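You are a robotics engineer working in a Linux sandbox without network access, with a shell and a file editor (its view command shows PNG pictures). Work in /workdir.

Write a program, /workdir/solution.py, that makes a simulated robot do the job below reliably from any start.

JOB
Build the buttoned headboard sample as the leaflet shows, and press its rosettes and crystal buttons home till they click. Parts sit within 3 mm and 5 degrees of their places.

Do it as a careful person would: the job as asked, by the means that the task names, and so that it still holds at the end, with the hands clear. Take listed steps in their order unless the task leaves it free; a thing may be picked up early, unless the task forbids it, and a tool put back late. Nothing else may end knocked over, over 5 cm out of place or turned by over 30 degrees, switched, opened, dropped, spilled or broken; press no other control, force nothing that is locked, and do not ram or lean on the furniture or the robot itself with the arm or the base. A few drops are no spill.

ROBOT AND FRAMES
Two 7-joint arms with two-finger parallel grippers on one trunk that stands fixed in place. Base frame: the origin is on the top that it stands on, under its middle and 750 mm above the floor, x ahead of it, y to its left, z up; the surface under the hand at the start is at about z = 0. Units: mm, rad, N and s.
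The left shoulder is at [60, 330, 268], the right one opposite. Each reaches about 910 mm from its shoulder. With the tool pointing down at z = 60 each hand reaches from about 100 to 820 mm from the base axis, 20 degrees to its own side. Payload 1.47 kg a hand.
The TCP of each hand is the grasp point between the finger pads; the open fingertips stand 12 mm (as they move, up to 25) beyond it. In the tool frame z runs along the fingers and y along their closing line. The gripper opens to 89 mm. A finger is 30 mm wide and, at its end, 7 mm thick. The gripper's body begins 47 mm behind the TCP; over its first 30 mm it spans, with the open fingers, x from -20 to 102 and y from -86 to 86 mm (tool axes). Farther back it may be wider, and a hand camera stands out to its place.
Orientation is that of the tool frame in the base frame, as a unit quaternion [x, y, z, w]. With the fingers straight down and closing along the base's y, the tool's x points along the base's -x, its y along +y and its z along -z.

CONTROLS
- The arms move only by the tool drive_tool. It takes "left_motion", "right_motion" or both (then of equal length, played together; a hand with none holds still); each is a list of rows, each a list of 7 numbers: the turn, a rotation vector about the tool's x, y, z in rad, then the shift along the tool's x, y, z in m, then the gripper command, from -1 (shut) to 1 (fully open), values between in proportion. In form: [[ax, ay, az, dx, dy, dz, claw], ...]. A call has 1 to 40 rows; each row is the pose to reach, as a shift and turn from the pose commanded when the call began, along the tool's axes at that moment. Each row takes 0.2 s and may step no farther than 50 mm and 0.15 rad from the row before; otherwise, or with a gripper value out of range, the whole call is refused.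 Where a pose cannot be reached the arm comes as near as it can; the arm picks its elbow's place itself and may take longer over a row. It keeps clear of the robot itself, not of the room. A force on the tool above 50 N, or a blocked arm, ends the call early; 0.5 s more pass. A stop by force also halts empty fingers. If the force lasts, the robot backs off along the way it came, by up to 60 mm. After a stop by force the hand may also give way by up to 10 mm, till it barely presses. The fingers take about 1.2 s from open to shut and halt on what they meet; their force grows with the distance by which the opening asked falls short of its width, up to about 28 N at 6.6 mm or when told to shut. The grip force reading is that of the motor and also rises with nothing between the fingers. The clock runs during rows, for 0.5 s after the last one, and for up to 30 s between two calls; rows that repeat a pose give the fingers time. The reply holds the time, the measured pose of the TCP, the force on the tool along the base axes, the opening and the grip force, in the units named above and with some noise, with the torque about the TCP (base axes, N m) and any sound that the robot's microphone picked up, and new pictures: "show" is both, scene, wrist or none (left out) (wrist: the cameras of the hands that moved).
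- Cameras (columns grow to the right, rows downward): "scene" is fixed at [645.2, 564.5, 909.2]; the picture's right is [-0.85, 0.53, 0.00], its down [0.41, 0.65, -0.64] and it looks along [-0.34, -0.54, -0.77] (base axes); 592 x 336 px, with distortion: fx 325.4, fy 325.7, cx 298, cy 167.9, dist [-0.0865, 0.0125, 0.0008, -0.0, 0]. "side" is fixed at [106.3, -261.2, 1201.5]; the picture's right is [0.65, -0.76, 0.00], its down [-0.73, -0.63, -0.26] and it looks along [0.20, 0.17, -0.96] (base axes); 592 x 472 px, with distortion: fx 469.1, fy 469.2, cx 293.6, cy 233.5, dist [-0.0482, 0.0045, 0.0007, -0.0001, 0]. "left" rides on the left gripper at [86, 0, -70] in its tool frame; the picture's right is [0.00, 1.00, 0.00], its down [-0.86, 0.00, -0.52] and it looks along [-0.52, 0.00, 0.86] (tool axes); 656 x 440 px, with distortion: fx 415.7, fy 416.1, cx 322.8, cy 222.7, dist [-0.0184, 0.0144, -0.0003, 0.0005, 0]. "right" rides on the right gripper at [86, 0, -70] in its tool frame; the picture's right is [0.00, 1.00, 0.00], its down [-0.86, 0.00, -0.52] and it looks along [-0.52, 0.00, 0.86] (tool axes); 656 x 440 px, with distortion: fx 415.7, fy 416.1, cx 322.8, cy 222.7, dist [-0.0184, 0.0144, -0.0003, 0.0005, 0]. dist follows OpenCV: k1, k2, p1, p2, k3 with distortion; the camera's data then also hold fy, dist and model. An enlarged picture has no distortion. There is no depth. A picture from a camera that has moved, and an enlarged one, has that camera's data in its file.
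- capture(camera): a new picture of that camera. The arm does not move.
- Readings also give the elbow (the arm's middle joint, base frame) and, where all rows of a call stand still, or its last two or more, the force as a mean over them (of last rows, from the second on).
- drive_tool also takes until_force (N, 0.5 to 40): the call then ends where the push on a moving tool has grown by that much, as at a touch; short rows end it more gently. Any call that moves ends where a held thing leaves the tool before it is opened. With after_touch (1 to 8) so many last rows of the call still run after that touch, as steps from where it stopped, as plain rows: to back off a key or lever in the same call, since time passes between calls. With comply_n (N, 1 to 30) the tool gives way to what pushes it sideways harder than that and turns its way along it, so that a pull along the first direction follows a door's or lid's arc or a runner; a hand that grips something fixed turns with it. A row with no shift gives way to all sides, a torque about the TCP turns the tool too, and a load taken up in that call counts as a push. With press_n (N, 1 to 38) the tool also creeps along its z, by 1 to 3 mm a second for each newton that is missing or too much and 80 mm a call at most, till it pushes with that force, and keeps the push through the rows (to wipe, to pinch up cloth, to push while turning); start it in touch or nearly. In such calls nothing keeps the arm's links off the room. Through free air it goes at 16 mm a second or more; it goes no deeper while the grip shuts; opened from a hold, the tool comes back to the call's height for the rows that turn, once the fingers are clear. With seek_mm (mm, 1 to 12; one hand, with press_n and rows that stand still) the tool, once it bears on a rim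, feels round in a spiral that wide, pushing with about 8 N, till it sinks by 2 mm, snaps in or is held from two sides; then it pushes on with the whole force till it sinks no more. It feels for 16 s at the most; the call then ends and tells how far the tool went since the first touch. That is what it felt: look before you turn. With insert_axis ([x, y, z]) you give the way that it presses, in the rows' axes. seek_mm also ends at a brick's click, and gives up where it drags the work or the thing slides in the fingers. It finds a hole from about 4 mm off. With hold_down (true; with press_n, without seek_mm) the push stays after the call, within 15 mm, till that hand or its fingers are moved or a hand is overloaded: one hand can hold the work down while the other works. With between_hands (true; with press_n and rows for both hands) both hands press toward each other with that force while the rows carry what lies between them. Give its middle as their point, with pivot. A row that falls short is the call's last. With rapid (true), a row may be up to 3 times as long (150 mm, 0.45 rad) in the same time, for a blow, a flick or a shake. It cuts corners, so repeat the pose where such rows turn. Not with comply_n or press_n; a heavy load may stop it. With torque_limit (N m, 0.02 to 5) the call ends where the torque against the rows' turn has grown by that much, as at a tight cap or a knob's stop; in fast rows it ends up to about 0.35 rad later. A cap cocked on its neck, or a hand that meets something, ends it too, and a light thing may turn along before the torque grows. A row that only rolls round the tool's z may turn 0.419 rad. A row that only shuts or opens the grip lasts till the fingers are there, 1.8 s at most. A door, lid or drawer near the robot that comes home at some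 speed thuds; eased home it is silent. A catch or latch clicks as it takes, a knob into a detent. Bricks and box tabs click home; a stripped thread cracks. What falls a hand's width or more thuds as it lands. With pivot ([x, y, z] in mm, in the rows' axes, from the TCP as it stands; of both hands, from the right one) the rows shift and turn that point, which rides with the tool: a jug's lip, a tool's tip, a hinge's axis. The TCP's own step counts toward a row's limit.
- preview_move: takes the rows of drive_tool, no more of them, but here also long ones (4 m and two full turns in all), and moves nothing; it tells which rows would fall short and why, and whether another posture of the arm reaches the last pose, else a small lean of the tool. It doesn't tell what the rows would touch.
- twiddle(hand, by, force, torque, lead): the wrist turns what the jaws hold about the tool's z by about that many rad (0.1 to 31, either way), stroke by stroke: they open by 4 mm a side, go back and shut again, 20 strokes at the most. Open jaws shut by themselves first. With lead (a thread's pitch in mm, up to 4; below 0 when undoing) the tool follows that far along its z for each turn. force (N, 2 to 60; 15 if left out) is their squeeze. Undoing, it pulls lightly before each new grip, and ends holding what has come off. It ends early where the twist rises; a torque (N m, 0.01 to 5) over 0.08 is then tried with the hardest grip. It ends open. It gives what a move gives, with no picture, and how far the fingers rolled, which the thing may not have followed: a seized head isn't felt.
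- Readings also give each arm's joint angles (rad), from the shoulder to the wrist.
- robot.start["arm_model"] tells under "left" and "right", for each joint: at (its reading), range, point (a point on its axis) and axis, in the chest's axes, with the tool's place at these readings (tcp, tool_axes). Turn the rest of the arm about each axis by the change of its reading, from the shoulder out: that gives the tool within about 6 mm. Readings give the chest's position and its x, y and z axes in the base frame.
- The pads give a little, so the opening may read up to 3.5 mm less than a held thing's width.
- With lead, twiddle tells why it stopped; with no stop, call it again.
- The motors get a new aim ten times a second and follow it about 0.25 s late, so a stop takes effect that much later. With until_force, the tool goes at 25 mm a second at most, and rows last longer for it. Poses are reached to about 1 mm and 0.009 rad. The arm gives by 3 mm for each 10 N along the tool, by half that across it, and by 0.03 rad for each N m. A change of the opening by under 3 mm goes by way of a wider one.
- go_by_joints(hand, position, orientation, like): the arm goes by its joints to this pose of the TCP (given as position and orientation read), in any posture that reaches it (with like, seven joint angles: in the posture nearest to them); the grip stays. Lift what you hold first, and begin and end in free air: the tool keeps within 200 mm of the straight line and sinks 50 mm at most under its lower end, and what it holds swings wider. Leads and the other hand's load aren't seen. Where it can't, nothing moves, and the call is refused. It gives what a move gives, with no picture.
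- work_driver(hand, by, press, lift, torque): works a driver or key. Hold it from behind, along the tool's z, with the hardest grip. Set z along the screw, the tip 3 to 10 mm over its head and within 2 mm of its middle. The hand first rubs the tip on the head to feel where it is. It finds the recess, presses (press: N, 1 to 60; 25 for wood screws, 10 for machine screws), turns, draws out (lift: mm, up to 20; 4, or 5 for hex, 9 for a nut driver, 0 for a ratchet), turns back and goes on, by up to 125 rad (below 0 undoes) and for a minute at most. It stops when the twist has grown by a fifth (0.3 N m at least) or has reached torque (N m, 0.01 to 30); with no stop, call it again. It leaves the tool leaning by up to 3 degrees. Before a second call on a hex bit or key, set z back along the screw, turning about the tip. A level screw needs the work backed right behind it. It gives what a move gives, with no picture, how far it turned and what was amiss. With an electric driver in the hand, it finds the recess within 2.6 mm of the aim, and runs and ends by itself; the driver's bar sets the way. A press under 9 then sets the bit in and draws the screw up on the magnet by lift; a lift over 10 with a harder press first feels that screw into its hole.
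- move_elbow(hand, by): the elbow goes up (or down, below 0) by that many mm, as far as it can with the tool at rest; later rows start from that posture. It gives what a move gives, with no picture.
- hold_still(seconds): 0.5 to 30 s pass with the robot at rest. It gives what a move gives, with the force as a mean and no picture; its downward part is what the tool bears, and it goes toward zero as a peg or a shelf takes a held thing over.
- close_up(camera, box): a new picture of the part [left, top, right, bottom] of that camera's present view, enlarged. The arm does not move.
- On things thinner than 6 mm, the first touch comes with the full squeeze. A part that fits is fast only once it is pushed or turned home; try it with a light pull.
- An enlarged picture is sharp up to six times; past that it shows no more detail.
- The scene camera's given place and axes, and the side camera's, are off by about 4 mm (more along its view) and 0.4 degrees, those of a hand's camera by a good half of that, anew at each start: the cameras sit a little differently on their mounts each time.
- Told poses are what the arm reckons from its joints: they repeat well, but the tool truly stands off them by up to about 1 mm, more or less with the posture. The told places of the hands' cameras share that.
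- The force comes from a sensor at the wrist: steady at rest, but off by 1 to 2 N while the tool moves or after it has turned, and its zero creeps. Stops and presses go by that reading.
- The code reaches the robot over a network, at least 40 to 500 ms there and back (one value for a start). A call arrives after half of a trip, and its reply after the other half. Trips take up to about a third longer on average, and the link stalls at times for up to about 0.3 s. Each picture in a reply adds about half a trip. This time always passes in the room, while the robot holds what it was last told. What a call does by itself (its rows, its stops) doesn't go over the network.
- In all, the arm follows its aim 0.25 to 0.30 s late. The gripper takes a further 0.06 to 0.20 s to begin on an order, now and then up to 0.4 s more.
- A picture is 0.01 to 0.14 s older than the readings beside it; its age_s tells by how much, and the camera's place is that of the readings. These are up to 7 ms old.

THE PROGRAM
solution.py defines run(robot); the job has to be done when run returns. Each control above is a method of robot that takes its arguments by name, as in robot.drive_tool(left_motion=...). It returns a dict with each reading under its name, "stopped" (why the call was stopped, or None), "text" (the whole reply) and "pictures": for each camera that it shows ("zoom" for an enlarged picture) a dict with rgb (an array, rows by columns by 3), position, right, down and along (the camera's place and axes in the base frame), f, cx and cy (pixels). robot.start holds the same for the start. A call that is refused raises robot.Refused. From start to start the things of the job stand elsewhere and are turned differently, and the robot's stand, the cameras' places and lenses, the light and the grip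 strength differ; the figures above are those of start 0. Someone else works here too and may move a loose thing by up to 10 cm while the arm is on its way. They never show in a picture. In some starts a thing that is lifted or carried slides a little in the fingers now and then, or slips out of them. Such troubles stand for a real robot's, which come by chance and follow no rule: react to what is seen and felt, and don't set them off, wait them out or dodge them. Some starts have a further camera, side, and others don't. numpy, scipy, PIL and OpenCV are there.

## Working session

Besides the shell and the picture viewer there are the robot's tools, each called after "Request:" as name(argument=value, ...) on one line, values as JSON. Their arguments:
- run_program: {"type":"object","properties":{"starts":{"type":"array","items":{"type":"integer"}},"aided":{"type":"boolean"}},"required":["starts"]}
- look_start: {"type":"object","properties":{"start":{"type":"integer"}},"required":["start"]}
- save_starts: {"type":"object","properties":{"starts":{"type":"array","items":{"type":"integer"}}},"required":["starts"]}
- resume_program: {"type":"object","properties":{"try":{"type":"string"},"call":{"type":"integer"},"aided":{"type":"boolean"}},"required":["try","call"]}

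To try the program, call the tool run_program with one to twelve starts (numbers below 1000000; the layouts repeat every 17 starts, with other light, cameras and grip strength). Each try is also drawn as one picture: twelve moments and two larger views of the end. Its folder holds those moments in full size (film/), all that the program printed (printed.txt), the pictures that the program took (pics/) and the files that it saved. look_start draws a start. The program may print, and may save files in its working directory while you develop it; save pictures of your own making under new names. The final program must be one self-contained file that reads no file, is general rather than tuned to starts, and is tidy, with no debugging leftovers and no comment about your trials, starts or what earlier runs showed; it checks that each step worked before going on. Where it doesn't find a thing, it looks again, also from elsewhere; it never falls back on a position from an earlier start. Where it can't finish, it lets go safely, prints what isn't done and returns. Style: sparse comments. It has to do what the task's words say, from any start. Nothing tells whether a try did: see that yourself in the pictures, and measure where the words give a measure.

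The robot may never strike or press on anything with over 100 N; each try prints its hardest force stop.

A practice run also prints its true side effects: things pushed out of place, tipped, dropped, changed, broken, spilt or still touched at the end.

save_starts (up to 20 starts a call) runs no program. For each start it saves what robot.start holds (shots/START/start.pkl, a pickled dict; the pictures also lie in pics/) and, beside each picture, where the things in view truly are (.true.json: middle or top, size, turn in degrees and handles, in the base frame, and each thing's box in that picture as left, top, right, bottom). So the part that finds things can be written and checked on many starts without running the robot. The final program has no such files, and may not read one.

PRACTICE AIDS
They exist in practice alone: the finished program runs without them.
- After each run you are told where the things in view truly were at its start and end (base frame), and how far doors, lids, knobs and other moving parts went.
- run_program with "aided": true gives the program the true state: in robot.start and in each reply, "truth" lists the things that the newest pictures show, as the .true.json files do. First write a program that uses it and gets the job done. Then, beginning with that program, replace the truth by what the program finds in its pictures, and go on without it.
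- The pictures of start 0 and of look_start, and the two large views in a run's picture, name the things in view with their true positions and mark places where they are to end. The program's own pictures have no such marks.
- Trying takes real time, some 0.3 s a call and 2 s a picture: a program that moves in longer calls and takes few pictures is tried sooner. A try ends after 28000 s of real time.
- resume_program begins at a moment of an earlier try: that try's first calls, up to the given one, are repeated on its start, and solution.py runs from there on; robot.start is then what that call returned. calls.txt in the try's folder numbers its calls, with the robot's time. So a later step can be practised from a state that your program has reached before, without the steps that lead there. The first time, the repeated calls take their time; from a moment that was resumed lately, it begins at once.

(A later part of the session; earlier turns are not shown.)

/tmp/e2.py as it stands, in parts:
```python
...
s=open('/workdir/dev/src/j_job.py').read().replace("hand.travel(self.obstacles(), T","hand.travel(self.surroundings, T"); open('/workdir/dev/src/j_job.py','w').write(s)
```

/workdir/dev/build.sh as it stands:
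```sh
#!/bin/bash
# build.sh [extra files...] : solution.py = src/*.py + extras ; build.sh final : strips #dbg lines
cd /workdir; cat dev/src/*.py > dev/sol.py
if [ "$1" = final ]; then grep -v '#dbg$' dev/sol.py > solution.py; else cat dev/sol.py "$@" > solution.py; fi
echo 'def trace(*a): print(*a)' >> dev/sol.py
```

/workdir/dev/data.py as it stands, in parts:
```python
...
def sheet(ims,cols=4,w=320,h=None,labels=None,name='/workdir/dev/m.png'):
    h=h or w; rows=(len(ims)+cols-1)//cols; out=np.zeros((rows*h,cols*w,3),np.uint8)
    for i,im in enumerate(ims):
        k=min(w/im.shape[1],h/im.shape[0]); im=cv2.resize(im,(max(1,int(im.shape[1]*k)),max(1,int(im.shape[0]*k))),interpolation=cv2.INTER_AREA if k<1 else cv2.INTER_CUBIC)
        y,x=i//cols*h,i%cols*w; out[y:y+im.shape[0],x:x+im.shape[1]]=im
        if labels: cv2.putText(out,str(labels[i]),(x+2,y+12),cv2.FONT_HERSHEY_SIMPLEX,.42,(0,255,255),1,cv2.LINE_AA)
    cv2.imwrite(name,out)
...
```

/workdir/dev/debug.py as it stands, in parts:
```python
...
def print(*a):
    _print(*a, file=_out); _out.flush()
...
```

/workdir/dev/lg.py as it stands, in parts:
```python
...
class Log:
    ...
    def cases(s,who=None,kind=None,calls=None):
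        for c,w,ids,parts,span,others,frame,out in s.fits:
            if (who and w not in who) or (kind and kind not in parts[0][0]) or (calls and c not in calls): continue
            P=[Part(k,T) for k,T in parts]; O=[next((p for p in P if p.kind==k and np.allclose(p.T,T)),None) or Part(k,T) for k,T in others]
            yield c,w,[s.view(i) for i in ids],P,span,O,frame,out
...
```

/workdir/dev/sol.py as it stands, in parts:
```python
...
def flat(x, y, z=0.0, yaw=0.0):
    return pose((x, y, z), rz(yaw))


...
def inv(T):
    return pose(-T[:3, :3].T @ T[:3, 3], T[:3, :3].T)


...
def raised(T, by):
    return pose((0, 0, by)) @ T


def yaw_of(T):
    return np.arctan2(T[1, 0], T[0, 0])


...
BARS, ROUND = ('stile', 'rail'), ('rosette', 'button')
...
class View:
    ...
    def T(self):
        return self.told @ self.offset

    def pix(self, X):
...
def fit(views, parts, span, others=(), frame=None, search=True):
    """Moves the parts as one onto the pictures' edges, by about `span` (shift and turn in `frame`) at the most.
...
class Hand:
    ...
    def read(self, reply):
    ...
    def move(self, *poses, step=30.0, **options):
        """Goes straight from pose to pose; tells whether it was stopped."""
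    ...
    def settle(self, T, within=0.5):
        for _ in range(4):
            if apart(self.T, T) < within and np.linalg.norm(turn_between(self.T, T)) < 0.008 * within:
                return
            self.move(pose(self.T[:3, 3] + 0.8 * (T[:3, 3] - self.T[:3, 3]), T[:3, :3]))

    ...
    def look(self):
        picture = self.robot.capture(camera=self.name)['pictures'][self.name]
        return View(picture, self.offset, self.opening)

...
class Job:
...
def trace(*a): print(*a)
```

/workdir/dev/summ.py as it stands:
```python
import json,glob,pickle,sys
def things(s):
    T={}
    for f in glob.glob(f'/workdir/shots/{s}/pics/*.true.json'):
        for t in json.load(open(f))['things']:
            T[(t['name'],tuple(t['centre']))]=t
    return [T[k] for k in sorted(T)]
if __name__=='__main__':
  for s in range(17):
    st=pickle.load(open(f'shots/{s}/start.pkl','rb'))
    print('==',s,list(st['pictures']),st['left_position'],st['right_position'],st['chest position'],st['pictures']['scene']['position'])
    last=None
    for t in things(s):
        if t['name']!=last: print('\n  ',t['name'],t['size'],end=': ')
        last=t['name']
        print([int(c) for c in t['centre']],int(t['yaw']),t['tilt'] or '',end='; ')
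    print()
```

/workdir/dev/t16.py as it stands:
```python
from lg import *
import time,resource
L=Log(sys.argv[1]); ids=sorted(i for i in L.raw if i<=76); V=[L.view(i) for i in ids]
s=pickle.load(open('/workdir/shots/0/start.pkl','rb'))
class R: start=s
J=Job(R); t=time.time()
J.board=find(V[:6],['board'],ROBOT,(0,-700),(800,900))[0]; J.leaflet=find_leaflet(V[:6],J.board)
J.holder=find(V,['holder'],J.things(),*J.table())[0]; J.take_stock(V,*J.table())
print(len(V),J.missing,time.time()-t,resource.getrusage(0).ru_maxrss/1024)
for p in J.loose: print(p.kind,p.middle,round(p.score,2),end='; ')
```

```bash
cd /workdir/dev; sed -i 's/if i<=76)/if i<int(open(f"\/workdir\/runs\/{sys.argv[1]}\/trace.txt").read().split("] board ")[0].split("[")[-1])+1)/' t16.py; sed -i 's/^for p in J.loose.*/print(" ".join("%s %.2f"%(p.kind[:3],p.score) for p in J.loose))/' t16.py; (for r in 018_start0 018_start7 018_start9 018_start11 018_start4; do python t16.py $r; done > a.txt 2>&1 & for r in 018_start6 017_start1 017_start2 017_start3 017_start12; do python t16.py $r; done > b.txt 2>&1; wait); cat a.txt b.txt
```

```text
32 [] 21.96382737159729 413.78515625
tea 0.88 tea 0.85 pin 0.82 pin 0.81 rai 0.81 sti 0.76 rai 0.75 sti 0.74 ros 0.71 ros 0.69 ros 0.67 ros 0.66 but 0.58 but 0.55 but 0.54 but 0.52 but 0.52 but 0.50 but 0.49 but 0.48
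  found button [765.49 109.21  40.25] 0.29 0.0 False
31 [] 22.986184120178223 416.3203125
tea 0.85 tea 0.82 pin 0.82 pin 0.75 sti 0.79 rai 0.76 rai 0.75 sti 0.75 ros 0.66 ros 0.64 ros 0.63 ros 0.61 but 0.59 but 0.57 but 0.52 but 0.51 but 0.49 but 0.49 but 0.48 but 0.45
34 [] 25.864468336105347 415.26171875
tea 0.87 tea 0.86 pin 0.83 pin 0.79 sti 0.86 rai 0.85 rai 0.84 sti 0.83 ros 0.67 ros 0.63 ros 0.62 ros 0.61 but 0.63 but 0.61 but 0.59 but 0.59 but 0.56 but 0.56 but 0.54 but 0.54
32 [] 19.785991668701172 405.890625
pin 0.84 tea 0.83 tea 0.79 pin 0.68 rai 0.82 sti 0.76 sti 0.75 rai 0.75 ros 0.66 ros 0.58 ros 0.58 ros 0.54 but 0.60 but 0.57 but 0.56 but 0.54 but 0.54 but 0.54 but 0.51 but 0.51
  found button [153.53  62.76  40.25] 0.42 0.0 True
  found button [ 799.06 -154.46   40.25] 0.34 0.0 False
33 [] 19.686952590942383 419.83203125
tea 0.88 tea 0.83 pin 0.83 pin 0.76 sti 0.83 rai 0.83 sti 0.82 rai 0.81 ros 0.68 ros 0.68 ros 0.68 ros 0.66 but 0.62 but 0.58 but 0.56 but 0.55 but 0.54 but 0.49 but 0.47 but 0.42
  found rosette [604.94 383.98   9.  ] 0.39 0.0 True
33 [] 21.16061806678772 420.375
tea 0.83 tea 0.80 pin 0.79 pin 0.77 rai 0.83 sti 0.81 sti 0.79 rai 0.78 ros 0.59 ros 0.57 ros 0.57 ros 0.39 but 0.60 but 0.58 but 0.57 but 0.57 but 0.56 but 0.56 but 0.54 but 0.50
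33 [] 23.70432209968567 413.03515625
tea 0.88 tea 0.87 pin 0.85 pin 0.84 rai 0.78 sti 0.77 sti 0.76 rai 0.73 ros 0.73 ros 0.72 ros 0.67 ros 0.67 but 0.63 but 0.60 but 0.58 but 0.56 but 0.55 but 0.55 but 0.52 but 0.50
  found button [203.14 234.16  40.25] 0.38 0.0 True
31 [] 20.512141942977905 408.4765625
tea 0.90 tea 0.85 pin 0.79 pin 0.78 rai 0.84 rai 0.79 sti 0.77 sti 0.77 ros 0.69 ros 0.64 ros 0.64 ros 0.59 but 0.64 but 0.60 but 0.59 but 0.58 but 0.56 but 0.55 but 0.55 but 0.38
32 [] 21.10304355621338 400.2734375
tea 0.88 pin 0.85 pin 0.85 tea 0.83 rai 0.83 sti 0.79 rai 0.78 sti 0.77 ros 0.72 ros 0.71 ros 0.70 ros 0.67 but 0.65 but 0.62 but 0.60 but 0.60 but 0.55 but 0.54 but 0.51 but 0.48
  found button [131.64 206.19  40.25] 0.45 0.0 True
  found button [221.39 -87.29  40.25] 0.42 0.0 True
  found button [216.88  42.48  40.25] 0.4 0.0 True
34 ['button'] 25.366334199905396 428.73046875
tea 0.85 pin 0.82 tea 0.82 pin 0.79 sti 0.78 sti 0.78 rai 0.77 rai 0.76 ros 0.68 ros 0.64 ros 0.63 ros 0.56 but 0.59 but 0.51 but 0.49 but 0.46 but 0.45 but 0.42 but 0.40
```

```bash
cd /workdir/runs; python - <<'E'
import re,glob,numpy as np
np.set_printoptions(precision=1,suppress=True,linewidth=170)
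D={}
for f in sorted(glob.glob('01[678]_start*/trace.txt')):
    for l in open(f):
        m=re.search(r'inspect (.+?) \[(.*?)\] \[(.*?)\] share (\S+) n (\d+)',l)
        if m: D.setdefault(m[1],[]).append([*map(float,m[2].split()),*map(float,m[3].split()),float(m[4])*100,int(m[5])])
for k,v in D.items():
    v=np.array(v); print(k,len(v)); print('  min',v.min(0)); print('  med',np.median(v,0)); print('  max',v.max(0)); print('  sd ',v.std(0))
E
grep -h "press height" 01[678]_start*/trace.txt | awk '{print $4, $5, $6, $7}' | sort | uniq -c | sort -k2 -n | head -40; grep -h 'insert' 01[678]_start*/trace.txt | grep True | awk '{print $3}' | sort | uniq -c;  grep -h 'insert' 01[678]_start*/trace.txt | grep False | awk '{print $3}' | sort | uniq -c
```

```text
stile 23
  min [ -1.5  -0.7  -2.4  -9.   -5.1  -6.6  74.  145. ]
  med [ -0.8   0.   -1.1  -2.9   2.4  -0.6  83.  149. ]
  max [  1.1   0.7  -0.3  11.6  14.2   2.8  94.  175. ]
  sd  [0.8 0.4 0.5 4.6 4.6 2.5 5.1 7.5]
rail 22
  min [ -0.5  -1.4  -1.4  -1.5  -6.5  -4.5  81.  135. ]
  med [  0.   -0.2  -0.9   0.3   0.5  -0.5  88.  161. ]
  max [  0.8   0.7  -0.3   2.8   5.6   2.1  93.  169. ]
  sd  [0.4 0.5 0.3 1.  3.6 1.7 3.1 8.8]
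rosette 36
  min [ -1.4  -0.6   1.7 -14.1  -9.5  -0.   78.  238. ]
  med [  0.2   0.    2.3  -0.6  11.5   0.   85.  246.5]
  max [  1.3   0.8   3.   15.4  17.6  -0.   90.  252. ]
  sd  [0.5 0.4 0.4 5.4 7.8 0.  3.5 3.1]
pink pad 18
  min [ -1.5  -1.4  -0.8  -4.2  -0.9 -20.6  84.  114. ]
  med [  0.6   0.2  -0.3   1.    3.   -0.1  90.  119. ]
  max [  1.5   1.4   0.7   4.3  20.6   8.   94.  178. ]
  sd  [ 0.9  0.6  0.4  3.3  6.   5.7  2.6 20. ]
teal pad 17
  min [-1.6 -0.9 -0.6 -6.8 -9.4 -8.1 80.  64. ]
  med [  0.4   0.1  -0.3   0.   -0.8  -0.2  91.  118. ]
  max [  1.7   0.9   0.7  11.9  12.7   5.9  97.  149. ]
  sd  [ 0.9  0.5  0.4  5.7  6.1  4.1  4.3 29.4]
button 44
  min [ -0.7  -0.5  -0.8 -12.2 -12.2  -0.1  55.  192. ]
  med [  0.1   0.    1.7   3.3  -3.6   0.   64.  195. ]
  max [  0.7   0.5   3.   11.3  10.9   0.1  84.  203. ]
  sd  [0.4 0.3 1.1 5.7 5.6 0.  8.  1.9]
      3 -0.2 True ['snap'] 
      1 -0.1 [-1.8 1.3 5.4]
      3 -0.1 True ['snap'] 
      2 0.0 True ['snap'] 
      1 0.1 [ 0. -0.1
      1 0.1 [-2.1 1.5 5.6]
      1 0.1 [-2.3 2. 7.
      1 0.1 [-2.3 3.2 8.2]
      3 0.1 True ['snap'] 
      1 0.2 [-0.7 0.1 5.3]
      1 0.2 [-2.1 -1.6 6.9]
      1 0.2 [-2.2 1.7 6.5]
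      1 0.2 [-2.7 -1.7 6.3]
      4 0.2 True ['snap'] 
      1 0.3 [-1.1 3.1 6.6]
      1 0.3 [-1.6 -0.9 7.4]
      1 0.3 [-2.3 1.7 5.4]
      1 0.3 [-2.6 1.9 5.7]
      1 0.3 [-3.2 2.4 7.5]
      1 0.3 [0. 0.4 0.3]
      7 0.3 True ['snap'] 
      1 0.4 [-0.8 0.5 0.1]
      1 0.4 [-3.3 2.4 7.9]
     14 0.4 True ['snap'] 
      1 0.5 [-0.2 -0.1 0.3]
      1 0.5 [-0.6 0.9 2.
      1 0.5 [-0.9 1.9 5.5]
      1 0.5 [-1.5 1.4 4.8]
      1 0.5 [-2.5 2.8 6.
      6 0.5 True ['snap'] 
      1 0.6 True ['snap'] 
      5 0.7 True ['snap'] 
      1 0.8 True ['snap'] 
      1 0.9 True ['snap'] 
      2 1.4 True ['snap'] 
      3 1.5 True ['snap'] 
      1 1.6 True ['snap'] 
      1 1.7 True ['snap'] 
      1 25.7 [-0.2 0.2 0.3]
     38 button
      5 pink
     31 rail
      2 rosette
     11 stile
     16 teal
     44 button
     18 pink
     20 rail
     36 rosette
     22 stile
     16 teal
```

```bash
cd /workdir/runs; for f in 01[78]_start*/trace.txt; do grep -H -E 'insert' $f | awk -v f=$f '{ if ($NF=="True") {n++; h=h" "$(NF-3)} else { if (n>1) print f, $3, $4, n, h; n=0; h=""} } END {if (n>0) print f,"END",n,h}'; done; grep -h -E 'locate' 01[78]_start*/trace.txt | awk '{k=$3; for(i=1;i<=NF;i++) if ($i=="share") print k, $(i+1), $(i+3)}' | sort -k1,1 -k2,2n | awk '{c[$1]++; if (c[$1]<=7) printf "%s; ", $0}'; echo; grep -h 'in hand' 01[78]_start*/trace.txt | awk '{k=$4; for(i=1;i<=NF;i++) if ($i=="share") print k, $(i+1)}' | sort -k1,1 -k2,2n | awk '{c[$1]++; if (c[$1]<=7) printf "%s; ", $0}'
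```

```text
017_start12/trace.txt rail off 5  4.5 4.4 5.8 4.4 4.5
017_start2/trace.txt END 20  31.7 30.6 31.2 32.4 28.3 32.5 24.0 15.0 14.9 14.8 15.0 15.0 14.3 14.5 14.6 14.0 14.9 14.0 14.2 14.6
017_start3/trace.txt END 13  22.3 21.5 21.8 20.7 21.6 20.6 20.4 21.0 19.1 18.9 21.1 19.4 21.2
017_start5/trace.txt button off 4  12.8 12.7 12.8 13.0
018_start11/trace.txt rail off 2  4.1 6.2
018_start11/trace.txt rail off 2  4.5 5.8
018_start4/trace.txt rail off 2  10.3 5.8
018_start9/trace.txt rail off 12  4.3 4.2 4.4 1.8 3.6 4.2 3.5 4.2 5.1 4.5 5.4 3.4
button 0.00 0.93; button 0.00 0.95; button 0.00 0.97; button 0.00 0.98; button 0.00 0.99; button 0.00 1.00; button 0.00 1.00; pink 0.78 1.00; pink 0.79 1.00; pink 0.81 1.00; pink 0.82 1.00; pink 0.82 1.00; pink 0.83 1.00; pink 0.83 1.00; rail 0.68 0.98; rail 0.70 1.00; rail 0.74 0.95; rail 0.74 0.96; rail 0.75 0.97; rail 0.75 0.98; rail 0.75 1.00; rosette 0.09 0.00; rosette 0.10 0.00; rosette 0.11 0.00; rosette 0.66 1.00; rosette 0.67 1.00; rosette 0.67 1.00; rosette 0.70 1.00; stile 0.59 0.98; stile 0.66 0.99; stile 0.71 1.00; stile 0.72 1.00; stile 0.73 0.78; stile 0.73 0.97; stile 0.73 1.00; teal 0.13 0.00; teal 0.75 1.00; teal 0.76 1.00; teal 0.78 1.00; teal 0.80 1.00; teal 0.82 1.00; teal 0.83 1.00; 
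button 0.48; button 0.60; button 0.62; button 0.62; button 0.64; button 0.65; button 0.66; pink 0.84; pink 0.84; pink 0.86; pink 0.86; pink 0.87; pink 0.88; pink 0.88; rail 0.79; rail 0.81; rail 0.82; rail 0.83; rail 0.85; rail 0.87; rail 0.88; rosette 0.57; rosette 0.61; rosette 0.63; rosette 0.67; rosette 0.67; rosette 0.67; rosette 0.68; stile 0.60; stile 0.82; stile 0.85; stile 0.86; stile 0.88; stile 0.89; stile 0.90; teal 0.42; teal 0.58; teal 0.79; teal 0.82; teal 0.83; teal 0.86; teal 0.87; 
```

```bash
cd /workdir/runs; grep -n -E 'inspect stile|rail|track' 018_start9/trace.txt | head -40 | cut -c1-170; awk '/in hand rail/{c++} c==2' 018_start9/trace.txt | head -60 | cut -c1-120
```

```text
12:[94] track [0.6 0.9 0.3] [ 0.3  2.  -0.5] share 0.95 n 123
14:[101] track [-0.1 -0.   0.2] [-1.1  2.   1.2] share 0.90 n 184
15:[101] inspect stile [-0.8 -0.  -1.6] [-3.8  0.2 -6.6] share 0.88 n 147 []
22:[121] track [-0.5 -0.3  0.1] [ 0.7  1.3 -1.6] share 0.94 n 141
27:[136] track [-0.2  0.1  0.2] [1.6 3.  0.1] share 0.89 n 185
28:[136] inspect stile [-1.2  0.5 -1.1] [-9.  -5.1 -2.2] share 0.83 n 149 []
29:[137] pick right rail [ 416.4 -346.     9. ] cost 0.2 tilt 0.00 48 [-0.  -0.3 -0.   2.5 -0.   0.9  0.1]
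30:[140] locate rail [ 417.1 -345.7    9. ] moved [0.7 0.3 0. ] share 0.86 alike 1.00 n 150
31:[144] locate rail [ 416.6 -345.5    9. ] moved [-0.5  0.2  0. ] share 0.81 alike 0.97 n 156
32:[146] locate rail [ 416.6 -345.6    9. ] moved [-0.  -0.1  0. ] share 0.83 alike 1.00 n 157
34:[153] in hand rail [0.  0.3 0.2] turn [ 0.3 -7.6 -2. ] share 0.88 n 71
35:[153] track [ 0.8 -0.1  0. ] [-0.7  1.5  0.7] share 0.88 n 187
47:[169] insert rail off [ 0.6 -1.6] height 4.3 release -1.0 True
54:[183] insert rail off [0.1 0. ] height 4.2 release -1.0 True
62:[197] insert rail off [ 0.6 -0.1] height 4.4 release -1.0 True
73:[214] insert rail off [-1.1 -0.1] height 1.8 release -1.0 True
81:[229] insert rail off [0.  0.3] height 3.6 release -1.0 True
91:[246] insert rail off [ 0.8 -0.9] height 4.2 release -1.0 True
99:[261] insert rail off [-0.5  0.5] height 3.5 release -1.0 True
107:[276] insert rail off [ 0.9 -0.3] height 4.2 release -1.0 True
114:[289] insert rail off [-0.7 -0.2] height 5.1 release -1.0 True
121:[303] insert rail off [0.4 1.8] height 4.5 release -1.0 True
131:[319] insert rail off [ 1.  -3.5] height 5.4 release -1.0 True
138:[333] insert rail off [-1.4  0.5] height 3.4 release -1.0 True
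153:[355] insert rail off [ 2.4 -0.3] height -0.7 release -1.0 False
154:[359] track [0.3 1.5 0. ] [ 0.4  3.5 -1.4] share 0.86 n 268
155:[359] inspect rail [ 0.7 -0.8 -1. ] [-0.8  4.  -0.3] share 0.90 n 166 []
156:[360] pick right rail [ 477.  -488.8    9. ] cost 0.5 tilt 0.00 48 [ 0.  -0.  -0.4  2.3 -0.   0.9  0.2]
157:[363] locate rail [ 476.4 -488.6    9. ] moved [-0.6  0.2  0. ] share 0.82 alike 1.00 n 151
158:[367] locate rail [ 477.  -488.6    9. ] moved [ 0.6 -0.1  0. ] share 0.85 alike 0.99 n 154
159:[369] locate rail [ 476.8 -489.     9. ] moved [-0.2 -0.3  0. ] share 0.80 alike 1.00 n 158
162:[377] in hand rail [0.  0.3 0.5] turn [ 0.3  4.5 -1.2] share 0.89 n 71
163:[377] track [-0.   0.3  0.1] [-3.1  2.6  0. ] share 0.92 n 162
164:[383] insert rail off [ 0.6 -0.2] height -0.2 release -1.0 False
165:[387] track [ 0.1 -0.   0. ] [-2.1  3.9 -0.2] share 0.87 n 206
166:[387] inspect rail [ 0.3 -0.2 -0.6] [-0.5  0.6 -1.5] share 0.88 n 167 []
[377] in hand rail [0.  0.3 0.5] turn [ 0.3  4.5 -1.2] share 0.89 n 71
[377] track [-0.   0.3  0.1] [-3.1  2.6  0. ] share 0.92 n 162
[383] insert rail off [ 0.6 -0.2] height -0.2 release -1.0 False
[387] track [ 0.1 -0.   0. ] [-2.1  3.9 -0.2] share 0.87 n 206
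[387] inspect rail [ 0.3 -0.2 -0.6] [-0.5  0.6 -1.5] share 0.88 n 167 []
[388] pick left rosette [525.2 183.4   9. ] cost 0.4 tilt 0.00 44 [ 0.2  0.1  0.1  2.1 -0.   0.9  2.1]
[392] locate rosette [525.6 183.5   9. ] moved [0.3 0.1 0. ] share 0.79 alike 1.00 n 228
[395] locate rosette [526.  183.5   9. ] moved [ 0.5 -0.   0. ] share 0.80 alike 1.00 n 277
[396] at grasp [ 0.5  0.1 -0. ]
[415] survey 5
[415] DROP rosette [534.  -51.2] truth [{'name': 'corner rosette', 'centre': [528.0, -84.0, 27.0], 'size': [28.0, 28.0, 
[424] pick left rosette [326.6 446.9   9. ] cost 0.4 tilt 0.00 44 [-0.4 -0.5  0.   2.7  0.   0.9  1.2]
[428] locate rosette [326.9 446.7   9. ] moved [ 0.3 -0.2  0. ] share 0.77 alike 1.00 n 228
[431] locate rosette [327.2 446.8   9. ] moved [0.3 0.1 0. ] share 0.78 alike 1.00 n 277
[433] at grasp [0.1 0.2 0.3]
[448] survey 4
[448] DROP rosette [534.1  98.2] truth [{'name': 'corner rosette', 'centre': [500.0, 8.0, 28.0], 'size': [28.0, 28.0, 18
[457] pick left rosette [687.2 416.4   9. ] cost 0.2 tilt 0.00 44 [-0.1  0.6 -0.1  1.4  0.   1.2  1.4]
[457] via [504.3 449.1 300. ]
[461] locate rosette [687.4 416.7   9. ] moved [0.3 0.3 0. ] share 0.77 alike 1.00 n 227
[464] locate rosette [687.9 416.7   9. ] moved [ 0.4 -0.   0. ] share 0.83 alike 1.00 n 278
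[465] at grasp [-0.2  0.   0.6]
[468] via [638.8 120.5 240. ]
[483] survey 4
[483] DROP rosette [ 460.5 -113.3] truth [{'name': 'corner rosette', 'centre': [604.0, -41.0, 9.0], 'size': [28.0, 28.0,
[492] pick left rosette [494.5 410.1   9. ] cost 1.2 tilt 0.15 44 [-0.7  0.   0.4  2.2  0.2  0.9  1.2]
[496] locate rosette [495.1 409.9   9. ] moved [ 0.6 -0.3  0. ] share 0.78 alike 1.00 n 231
[499] locate rosette [495.4 409.8   9. ] moved [ 0.3 -0.1  0. ] share 0.79 alike 1.00 n 278
[500] at grasp [-0.1  0.2 -0.2]
[519] survey 5
[519] DROP rosette [516.4 -44.8] truth [{'name': 'corner rosette', 'centre': [526.0, -56.0, 27.0], 'size': [28.0, 28.0, 
[528] pick left pink pad [597.1 294.4  12.5] cost 0.3 tilt 0.00 72 [-0.   0.3  0.1  1.9 -0.   1.  -2.5]
[532] locate pink pad [597.5 295.1  12.5] moved [0.4 0.7 0. ] share 0.93 alike 1.00 n 179
[535] locate pink pad [597.8 294.9  12.5] moved [ 0.3 -0.3  0. ] share 0.87 alike 1.00 n 183
[536] at grasp [ 0.5 -0.1 -0.4]
[542] HEARD thud
[555] survey 5
[555] DROP pink pad [408.4  70.4] truth [{'name': 'pink velvet pad', 'centre': [441.0, 53.0, 46.0], 'size': [56.0, 164.0
cpu 48
```

```bash
cd /workdir/runs; sed -n 35,153p 018_start9/trace.txt | cut -c1-80 | sed 's/      step//' | paste - - - | cut -c1-200; grep -n -A14 'in hand rail' 018_start11/trace.txt | head -50 | cut -c1-90
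```

```text
[153] track [ 0.8 -0.1  0. ] [-0.7  1.5  0.7] share 0.88 n 187	[158]  19.2 [357.2  -8.4] [ 0.5 -2.4  4. ]	[159]  19.2 [357.3  -8.5] [-0.8 -1.5  4.2]
[160]  18.7 [357.2  -8.9] [0.5 0.2 4.6]	[161]  18.5 [357.3  -9. ] [ 0.8 -1.   5. ]	[162]  15.1 [357.5  -9.9] [0.5 0.7 0.9]
[164]  8.1 [357.6  -9.8] [0.  0.1 0.7]	[165]  7.4 [357.8  -9.9] [-0.7  0.   3.7]	[166]  6.7 [357.1 -10.1] [0.9 1.  3.7]
[167]  5.3 [357.3 -10. ] [ 0.8 -1.1  4.8]	[168]  5.3 [357.3 -10. ] [-0.4 -0.1  5.3]	[169]  5.3 [357.4 -10. ] [-1.2 -1.3  8. ]
[169] insert rail off [ 0.6 -1.6] height 4.3 release -1.0 True	[177]  8.3 [357.   -8.5] [-2.1  6.1 -0.4]	[178]  6.7 [356.7  -8.5] [-1.   3.2  0.2]
[179]  6.2 [356.7  -8.4] [-0.7  2.1  0.7]	[181]  6.0 [356.5  -8.6] [-0.8  2.4  1.1]	[182]  5.7 [356.6  -8.5] [-1.4  1.3  3.4]
[183]  5.2 [356.9  -8.4] [-1.9 -1.5  6. ]	[183] insert rail off [0.1 0. ] height 4.2 release -1.0 True	[191]  8.3 [357.4  -8.6] [-0.5 -0.7  1.9]
[192]  7.9 [357.5  -8.6] [-0.7 -0.9  3.6]	[193]  7.7 [357.5  -8.6] [0.4 1.9 2.7]	[194]  6.4 [357.1  -8.6] [ 1.1 -0.2  2.8]
[195]  5.4 [357.4  -8.4] [-1.  -1.1  5.1]	[196]  5.4 [357.3  -8.5] [0.5 1.6 3.4]	[197]  5.4 [357.4  -8.5] [-1.8 -2.   7.3]
[197] insert rail off [ 0.6 -0.1] height 4.4 release -1.0 True	[205]  9.4 [355.8  -8.3] [0.  0.5 0.8]	[206]  9.1 [355.8  -8.3] [-0.6 -2.3  3.8]
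[207]  7.6 [355.7  -8.2] [-1.2 -0.9  3.2]	[208]  7.5 [355.7  -8.3] [ 0.4 -0.1  3. ]	[209]  6.8 [355.7  -8.5] [ 0.6 -0.4  4.7]
[210]  5.9 [355.8  -8.5] [0.3 1.4 3.2]	[211]  4.9 [355.7  -8.6] [-0.8 -0.8  4.2]	[212]  4.8 [355.6  -8.6] [ 0.5 -0.3  5.5]
[213]  3.6 [355.8  -8.6] [0.5 0.7 4.5]	[214]  2.8 [355.7  -8.5] [-1.6 -1.6  7. ]	[214] insert rail off [-1.1 -0.1] height 1.8 release -1.0 True
[222]  8.5 [356.6  -8.1] [ 7.7  2.5 -2. ]	[223]  7.0 [356.5  -8.1] [ 5.7  1.7 -0.7]	[224]  6.7 [356.6  -8. ] [3.4 0.9 0.9]
[226]  5.4 [356.8  -8. ] [3.3 0.8 1. ]	[227]  4.9 [356.7  -8.1] [2.4 0.  3.8]	[228]  4.8 [356.8  -8.1] [ 0.6 -0.8  5. ]
[229]  4.6 [356.8  -8.1] [-0.8 -0.4  6.7]	[229] insert rail off [0.  0.3] height 3.6 release -1.0 True	[237]  9.1 [357.3  -9.3] [-0.6 -0.2 -0.1]
[238]  8.8 [357.2  -9.4] [ 1.1  0.5 -0.1]	[239]  8.3 [357.4  -9.4] [-1.  -0.6  2. ]	[240]  6.6 [357.4  -9.6] [0.7 0.5 1.1]
[242]  6.0 [357.3  -9.5] [0.7 0.8 0.5]	[243]  6.0 [357.4  -9.5] [-0.2 -0.2  2.7]	[244]  5.7 [357.4  -9.5] [-0.9 -0.4  4.8]
[245]  5.7 [357.3  -9.5] [0.6 0.7 4.2]	[246]  5.2 [357.6  -9.3] [-1.8 -1.1  7.2]	[246] insert rail off [ 0.8 -0.9] height 4.2 release -1.0 True
[254]  9.2 [356.1  -8.1] [-0.9  6.  -1.7]	[255]  7.1 [355.8  -8. ] [-0.6  4.  -1.2]	[257]  5.5 [355.8  -8. ] [-0.6  3.7 -0.5]
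[258]  5.1 [356.3  -7.9] [-1.2  1.   2.4]	[259]  4.9 [356.3  -7.9] [-1.9  0.7  2.6]	[260]  4.7 [356.2  -7.9] [-0.3 -1.2  4.7]
[261]  4.5 [356.3  -7.9] [-1.2 -0.1  6.1]	[261] insert rail off [-0.5  0.5] height 3.5 release -1.0 True	[269]  9.1 [357.6  -8.6] [ 7.6 -0.6 -2. ]
[270]  7.3 [357.4  -8.7] [ 5.7 -0.8 -2. ]	[271]  7.2 [357.4  -8.7] [ 4.8  0.1 -0.9]	[273]  5.3 [357.5  -8.8] [ 4.9 -0.1 -0.8]
[274]  5.3 [357.5  -8.8] [ 2.3 -1.8  2.7]	[275]  5.3 [357.6  -8.7] [ 0.8 -1.3  4.5]	[276]  5.2 [357.7  -8.7] [-1.6 -3.2  8.2]
[276] insert rail off [ 0.9 -0.3] height 4.2 release -1.0 True	[284]  6.9 [356.3  -8.4] [-5.3  1.9 -0.4]	[285]  6.5 [356.2  -8.6] [-2.8  0.5  1. ]
[286]  6.5 [356.2  -8.6] [-3.4 -0.1  2.1]	[287]  6.4 [356.2  -8.6] [-2.1 -0.1  3.3]	[288]  6.3 [356.1  -8.6] [-1.1  0.2  4.8]
[289]  6.1 [356.1  -8.6] [-1.4 -2.6  7.5]	[289] insert rail off [-0.7 -0.2] height 5.1 release -1.0 True	[297]  8.9 [356.8  -6.6] [ 2.9  4.5 -0.9]
[298]  7.0 [357.3  -6.4] [2.2 1.9 0.6]	[300]  5.9 [357.1  -6.5] [1.9 1.8 1.2]	[301]  5.7 [357.1  -6.4] [0.5 0.6 3.7]
[302]  5.7 [357.3  -6.6] [-1.4 -0.1  4.8]	[303]  5.5 [357.2  -6.6] [-0.2 -0.4  6. ]	[303] insert rail off [0.4 1.8] height 4.5 release -1.0 True
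[311]  9.7 [358.3 -11.7] [-1.5 -3.   1.4]	[312]  9.2 [358.1 -11.8] [-0.7 -0.6  1.2]	[313]  9.2 [357.9 -11.8] [-0.4 -0.9  1.4]
[314]  8.3 [357.4 -12.1] [ 0.3 -0.3  1.4]	[315]  7.4 [357.8 -11.8] [-0.2 -0.8  1.7]	[316]  6.9 [357.7 -11.9] [0.5 1.2 1.7]
[317]  6.8 [357.8 -11.9] [-0.4 -1.5  3.7]	[318]  6.6 [357.8 -11.9] [-0.3  0.1  5.1]	[319]  6.4 [357.8 -11.9] [-0.9 -0.3  7.6]
[319] insert rail off [ 1.  -3.5] height 5.4 release -1.0 True	[327]  8.0 [355.4  -8.3] [ 0.3  7.  -1. ]	[328]  6.5 [354.7  -7.9] [ 0.4  4.4 -0.6]
[329]  6.0 [355.1  -7.9] [-0.1  3.5  0.1]	[331]  4.9 [355.4  -8. ] [0.4 3.7 0.1]	[332]  4.6 [355.5  -8. ] [-1.6  0.4  3.5]
[333]  4.4 [355.4  -7.9] [-0.4 -1.1  5.8]	[333] insert rail off [-1.4  0.5] height 3.4 release -1.0 True	[341]  10.0 [358.6  -7.4] [ 4.5 -0.1 -0.3]
[342]  8.7 [358.5  -7.3] [ 2.6 -1.2  0.5]	[343]  8.6 [358.6  -7.3] [1.6 0.1 0.4]	[344]  7.9 [358.8  -7.5] [-0.2 -1.3  2.3]
[345]  7.7 [358.9  -7.5] [-1.1 -0.2  3.5]	[346]  5.7 [358.8  -8.3] [0.9 0.2 1. ]	[348]  3.7 [358.9  -8.8] [ 1.6  1.4 -1.7]
[349]  3.5 [358.9  -8.7] [-0.4 -2.1  1.6]	[350]  3.1 [359.   -8.6] [-1.6 -0.8  3.2]	[351]  2.8 [359.   -8.3] [ 0.5 -0.3  2.6]
[352]  1.4 [359.1  -8.6] [ 0.2 -0.3  2.3]	[353]  1.0 [359.1  -8.6] [-1.2  0.3  4.7]	[354]  0.7 [359.1  -8.7] [ 0.6 -0.9  4.5]
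[355]  0.3 [359.2  -8.7] [-0.1 -0.3  5.6]	[355] insert rail off [ 2.4 -0.3] height -0.7 release -1.0 False	
37:[152] in hand rail [-0.   0.4  0.4] turn [ 0.4 -3.5 -1.1] share 0.92 n 67
38-[152] track [-0.3  0.9 -0.3] [ 1.4 -0.8 -2.4] share 0.54 n 130
39-[157] board again [447.5 197.6   0. ] share 0.60 0.56
40:[160] in hand rail [ 0. -0. -0.] turn [-0.   0.2  0.2] share 0.89 n 67
41-[160] track [-0.3  0.7 -0.1] [-1.8 -2.3 -2.4] share 0.64 n 167
42-[166]       step 8.3 [547.2 195.5] [-0.4  0.1  1. ]
43-[167]       step 7.6 [547.1 195.9] [-0.6  0.6  2.5]
44-[168]       step 7.1 [546.8 196.1] [-0.3 -0.7  3. ]
45-[169]       step 6.1 [546.5 195.8] [0.5 1.  2.6]
46-[170]       step 5.6 [546.6 195.8] [-0.7  1.4  4.8]
47-[171]       step 5.1 [546.6 195.6] [ 0.3 -0.1  5.3]
48-[172]       step 5.1 [546.8 195.6] [-1.4 -0.5  6.4]
49-[172] insert rail off [-0.2  0.1] height 4.1 release -1.0 True
50-[180]       step 7.6 [547.  195.4] [ 0.8 -1.3  0.1]
51-[181]       step 7.5 [547.3 195.4] [-0.7  0.2  2.6]
52-[182]       step 7.4 [547.5 195.4] [-1.9  0.3  4.7]
53-[183]       step 7.4 [547.4 195.4] [0.  0.1 5.1]
54-[184]       step 7.2 [547.5 195.3] [-0.7  0.1  7. ]
--
72:[220] in hand rail [-0.   0.3  0.4] turn [0.3 2.8 4.2] share 0.79 n 68
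73-[220] track [ 0.4 -0.  -0.3] [ 1.6  2.5 -0.8] share 0.65 n 130
74-[228]       step 18.1 [348.  200.7] [ 0.7 -0.2  1.3]
75-[229]       step 17.1 [348.3 201. ] [ 0.6 -0.5  2.1]
76-[230]       step 15.8 [348.7 200.8] [0.7 2.5 2.2]
77-[231]       step 14.5 [348.4 200.7] [ 0.4 -0.1  1. ]
78-[233]       step 6.4 [348.6 201.1] [ 0.  -0.1  0.4]
79-[234]       step 6.0 [349.2 201.2] [0.2 0.8 2.5]
80-[235]       step 5.7 [349.2 201.1] [-0.6  1.   4.3]
81-[236]       step 5.5 [349.1 201.3] [-0.9 -0.5  5.8]
82-[236] insert rail off [1.1 0.5] height 4.5 release -1.0 True
83-[243]       step 7.4 [348.1 200.6] [-1.5 -0.1  2.6]
84-[244]       step 7.3 [348.  200.6] [-1.  -2.1  2.6]
85-[245]       step 7.0 [348.  200.4] [-1.1  2.5  5. ]
86-[246]       step 6.8 [348.  200.5] [-0.8  1.1  6.4]
```

```bash
cd /workdir; sed -n 150,172p runs/018_start9/calls.txt | cut -c1-150; cat > dev/x_rail.py <<'E'

def _run(robot):
    job = Job(robot); L, R = job.hands; R.claw = -1.0
    def say(t):
        R.read(robot.hold_still(seconds=0.5)); trace(t, R.T[:3, 3], 'yaw %.1f' % (yaw_of(R.T) * 1000), 'F', R.force, 'M', R.torque)
    say('blocked'); T0 = R.T.copy(); trace(T0[:3, :3] * 100)
    v = R.look(); c = T0[:3, 3]
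    for e in (-1, 1):
        p = np.array([*(c[:2] + e * 125 * T0[:2, 0]), 36]); uv = v.pix(p); trace(uv)
        if 0 < uv[0] < 656 and -40 < uv[1] < 440: robot.close_up(camera='right', box=[int(uv[0]) - 60, max(0, int(uv[1]) - 45), int(uv[0]) + 60, max(0, int(uv[1]) - 45) + 90])
    robot.close_up(camera='scene', box=[150, 80, 400, 250])
    R.move(raised(T0, 8), step=2); say('lifted')
    for dx, dy in [(-1.2, 0), (-2, 0), (0, -1), (0, 1.5), (-1.2, 1.5), (-1.2, -1)]:
        R.settle(flat(dx, dy, 8) @ T0, 0.3); say(f'over {dx} {dy}')
        R.move(raised(R.T, -13), step=1, until_force=5); say('   down %.1f' % (R.T[2, 3] - T0[2, 3]))
        R.move(raised(R.T, T0[2, 3] + 8 - R.T[2, 3]), step=2)
E
bash dev/build.sh dev/debug.py dev/x_rail.py
```

```text
150 341.5 s drive_tool
151 344.2 s go_by_joints
152 347.1 s drive_tool
153 347.4 s capture
154 349.8 s drive_tool
155 350.7 s drive_tool
156 352.0 s hold_still
157 354.3 s drive_tool
158 355.7 s drive_tool
159 357.0 s drive_tool
160 358.4 s drive_tool
161 359.8 s drive_tool
162 361.1 s drive_tool
163 363.6 s drive_tool
164 364.9 s drive_tool
165 366.3 s drive_tool
166 367.7 s drive_tool
167 369.0 s drive_tool
168 370.4 s drive_tool
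169 371.8 s drive_tool
170 373.0 s drive_tool
171 373.9 s drive_tool
172 374.9 s drive_tool
```

Request:
resume_program(try="018_start9", call=169, aided=true)

```text
start 9: the program ran to its end; ended at 434 s after 53 calls; force stops 0; side effects: hb rail1 is still touched; picture: runs/019_start9/film.png
truly, at the start (base frame, mm): plywood backboard middle [456.0, -2.0, 24.0], turned -86.0 degrees; short stile middle [433.0, -204.0, 9.0], turned 2.0 degrees; long rail middle [477.0, -489.0, 9.0], turned -31.0 degrees; short stile middle [438.0, -263.0, 9.0], turned 1.0 degrees; long rail middle [418.0, -346.0, 9.0], turned -8.0 degrees; pink velvet pad middle [379.0, 260.0, 13.0], turned -2.0 degrees; teal velvet pad middle [197.0, 321.0, 13.0], turned -27.0 degrees; teal velvet pad middle [454.0, 275.0, 13.0], turned 0.0 degrees; pink velvet pad middle [598.0, 296.0, 13.0], turned 124.0 degrees; corner rosette middle [327.0, 447.0, 9.0], turned 118.0 degrees; corner rosette middle [495.0, 411.0, 9.0], turned 73.0 degrees; corner rosette middle [688.0, 418.0, 9.0], turned -23.0 degrees; corner rosette middle [526.0, 184.0, 9.0], turned -31.0 degrees; crystal stud button middle [311.0, 262.0, 25.0], turned -7.0 degrees; crystal stud button middle [222.0, 100.0, 25.0], turned 15.0 degrees; crystal stud button middle [221.0, -60.0, 25.0], turned 168.0 degrees
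truly, at the end (base frame, mm): plywood backboard middle [455.0, -2.0, 24.0], turned -87.0 degrees; short stile middle [448.0, 127.0, 27.0], turned 3.0 degrees; long rail middle [477.0, -489.0, 9.0], turned -31.0 degrees; short stile middle [463.0, -131.0, 27.0], turned 3.0 degrees; long rail middle [356.0, -8.0, 40.0], turned 94.0 degrees; pink velvet pad middle [379.0, 260.0, 13.0], turned -2.0 degrees; teal velvet pad middle [197.0, 321.0, 13.0], turned -27.0 degrees; teal velvet pad middle [454.0, 275.0, 13.0], turned 0.0 degrees; pink velvet pad middle [598.0, 296.0, 13.0], turned 124.0 degrees; corner rosette middle [327.0, 447.0, 9.0], turned 118.0 degrees; corner rosette middle [495.0, 411.0, 9.0], turned 73.0 degrees; corner rosette middle [688.0, 418.0, 9.0], turned -23.0 degrees; corner rosette middle [526.0, 184.0, 9.0], turned -31.0 degrees; crystal stud button middle [311.0, 262.0, 25.0], turned -7.0 degrees; crystal stud button middle [222.0, 100.0, 25.0], turned 15.0 degrees; crystal stud button middle [221.0, -60.0, 25.0], turned 168.0 degrees
```

```bash
cd /workdir; cat runs/019_start9/trace.txt; ls runs/019_start9/pics; cd dev; python - <<'E'
from data import *
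fs=sorted(glob.glob('/workdir/runs/019_start9/pics/*.png')); fs=[f for f in fs if '/000' not in f]
sheet([cv2.imread(f) for f in fs],2,700,500,[f.split('/')[-1] for f in fs])
E
```

```text
[1] blocked [357.3  -9.9  50.9] yaw 1630.2 F [-1.2 -1.1  6.4] M [-180.  -70.   50.]
[1] [[  -5.9   99.8    0. ]
 [  99.8    5.9   -0.3]
 [  -0.3   -0.  -100. ]]
[2] [323.8 531.4]
[2] [ 320.9 -390.9]
[5] lifted [357.2 -10.2  57. ] yaw 1630.2 F [ 0.8 -0.5 -1.3] M [110.  30.  60.]
[10] over -1.2 0 [356.   -9.8  59.5] yaw 1628.8 F [ 2.5 -1.2 -0.3] M [-130. -130.   60.]
[12]    down 3.6 [356.1  -9.9  55.2] yaw 1631.6 F [ 3.9  1.3 -1.1] M [-140.   10.   80.]
[18] over -2 0 [355.9 -10.1  58.5] yaw 1630.2 F [ 0.3  0.2 -0.5] M [-40.  50.   0.]
[20]    down 1.6 [355.9  -9.8  52.5] yaw 1630.2 F [ 0.  -0.2 -0.1] M [200. 100.  40.]
[26] over 0 -1 [356.6 -10.5  59.2] yaw 1630.2 F [-2.2  3.9 -1. ] M [110. 130. 300.]
[28]    down 7.1 [356.7 -10.6  58.7] yaw 1631.6 F [-2.5  3.8 -1.3] M [ 50.  20. 280.]
[34] over 0 1.5 [357.5  -9.   58.4] yaw 1627.4 F [-3.3 -3.1 -0.4] M [ 40.  60. 440.]
[36]    down 7.3 [357.6  -9.   58. ] yaw 1627.4 F [-0.6  0.  -0.4] M [-70. -30.  20.]
[42] over -1.2 1.5 [356.3  -8.7  59. ] yaw 1628.8 F [ 1.1 -2.8 -0.5] M [  20.  -70. -160.]
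[44]    down 4.6 [356.5  -8.6  55.8] yaw 1633.0 F [ 1.2 -2.6 -0.2] M [-100.   10. -200.]
[50] over -1.2 -1 [356.   -9.8  59.8] yaw 1631.6 F [0.7 5.  1.4] M [ 300.   20. -110.]
[52]    down 1.8 [356.5  -9.6  53.6] yaw 1634.5 F [ 0.2 -0.2 -1.4] M [20. 40.  0.]
cpu 0
205_right.json
205_right.png
206_zoom.json
206_zoom.png
```

View /workdir/dev/m.png

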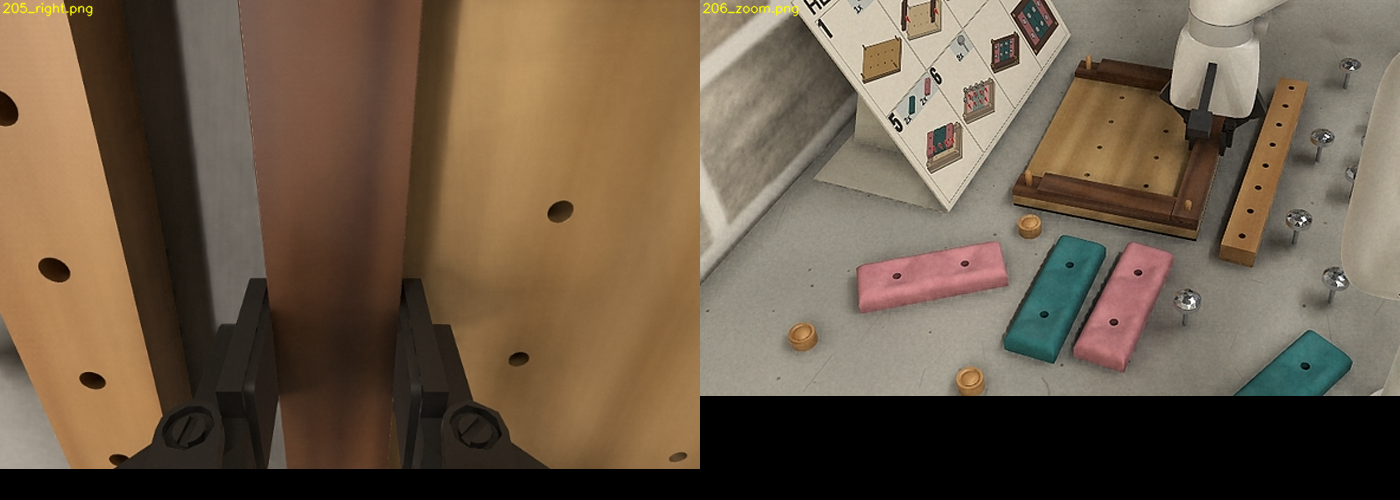

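```bash
cd /workdir/dev; cat > t25.py <<'E'
from lg import *
import glob
for run in sorted(r.split('/')[-2] for r in glob.glob('/workdir/runs/01[78]_start*/log.pkl')):
    L=Log(run); out=[]
    for c,w,V,P,span,O,frame,(D,q,n) in L.cases(who=['inspect']):
        if P[0].kind not in BARS: continue
        v=V[0]; T=v.tool
        tr=[x for x in L.cases(who=['track'],calls=[c])][0]; B=tr[7][0]@tr[3][0].T
        D2,q2,n2=fit(V,P,(3,3,0,0,0,.02),O); d=(D2@P[0].T)[:3,3]-P[0].T[:3,3]; b=B[:3,:3].T@d; s=(inv(B)@P[0].T)[:2,3]
        out.append('%s %s toolx %+.1f | bx %+.1f out %+.1f'%(P[0].kind[0],v.hand[0],d@T[:3,0],b[0] if P[0].kind=='stile' else b[1],(b[1]*np.sign(s[1]) if P[0].kind=='stile' else b[0]*np.sign(s[0]))))
    print(run,' || '.join(out))
E
python t25.py
```

```text
017_start1 s r toolx -1.2 | bx -1.2 out +0.4 || s r toolx +0.8 | bx +0.8 out +0.6 || r r toolx -0.5 | bx -0.5 out +0.1 || r r toolx +0.4 | bx +0.4 out +0.8
017_start12 s r toolx -0.1 | bx -0.1 out -0.2 || s r toolx +0.1 | bx +0.1 out +0.5 || r r toolx -0.4 | bx -0.4 out -0.0 || r r toolx +0.3 | bx -0.3 out +0.5
017_start2 s r toolx -0.0 | bx -0.0 out +0.3 || s l toolx +0.3 | bx +0.3 out +0.4 || r r toolx -0.2 | bx +0.2 out +0.5 || r r toolx +0.7 | bx -0.7 out -0.1
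017_start3 s r toolx +0.2 | bx -0.2 out +0.5 || s r toolx +0.8 | bx -0.8 out +0.5 || r r toolx +0.5 | bx +0.5 out +0.4 || r r toolx +0.5 | bx -0.5 out +0.0
017_start5 s r toolx +0.6 | bx +0.6 out +0.2 || s r toolx -0.3 | bx -0.3 out +0.3 || r r toolx +0.5 | bx +0.5 out +0.5 || r r toolx +0.7 | bx -0.7 out +0.1
018_start0 
018_start11 s r toolx +0.2 | bx -0.2 out -0.3 || s l toolx -0.4 | bx -0.4 out +0.1 || r l toolx -0.1 | bx +0.1 out -0.1 || r l toolx -0.1 | bx +0.1 out +0.5
018_start4 s r toolx +0.8 | bx -0.8 out +0.3 || s r toolx +0.6 | bx +0.6 out +0.5 || r r toolx -0.5 | bx -0.5 out -0.5 || r r toolx +0.6 | bx +0.6 out +0.4
018_start6 s r toolx +0.7 | bx +0.7 out +0.4 || s r toolx -0.3 | bx +0.3 out +0.6 || r r toolx +0.6 | bx +0.6 out +0.4 || r r toolx +0.4 | bx +0.4 out +0.7
018_start7 
018_start9 s r toolx +0.5 | bx +0.5 out +0.1 || s r toolx +0.5 | bx +0.5 out +0.5 || r r toolx -0.2 | bx -0.2 out -0.7 || r r toolx +0.5 | bx +0.5 out +0.3
```

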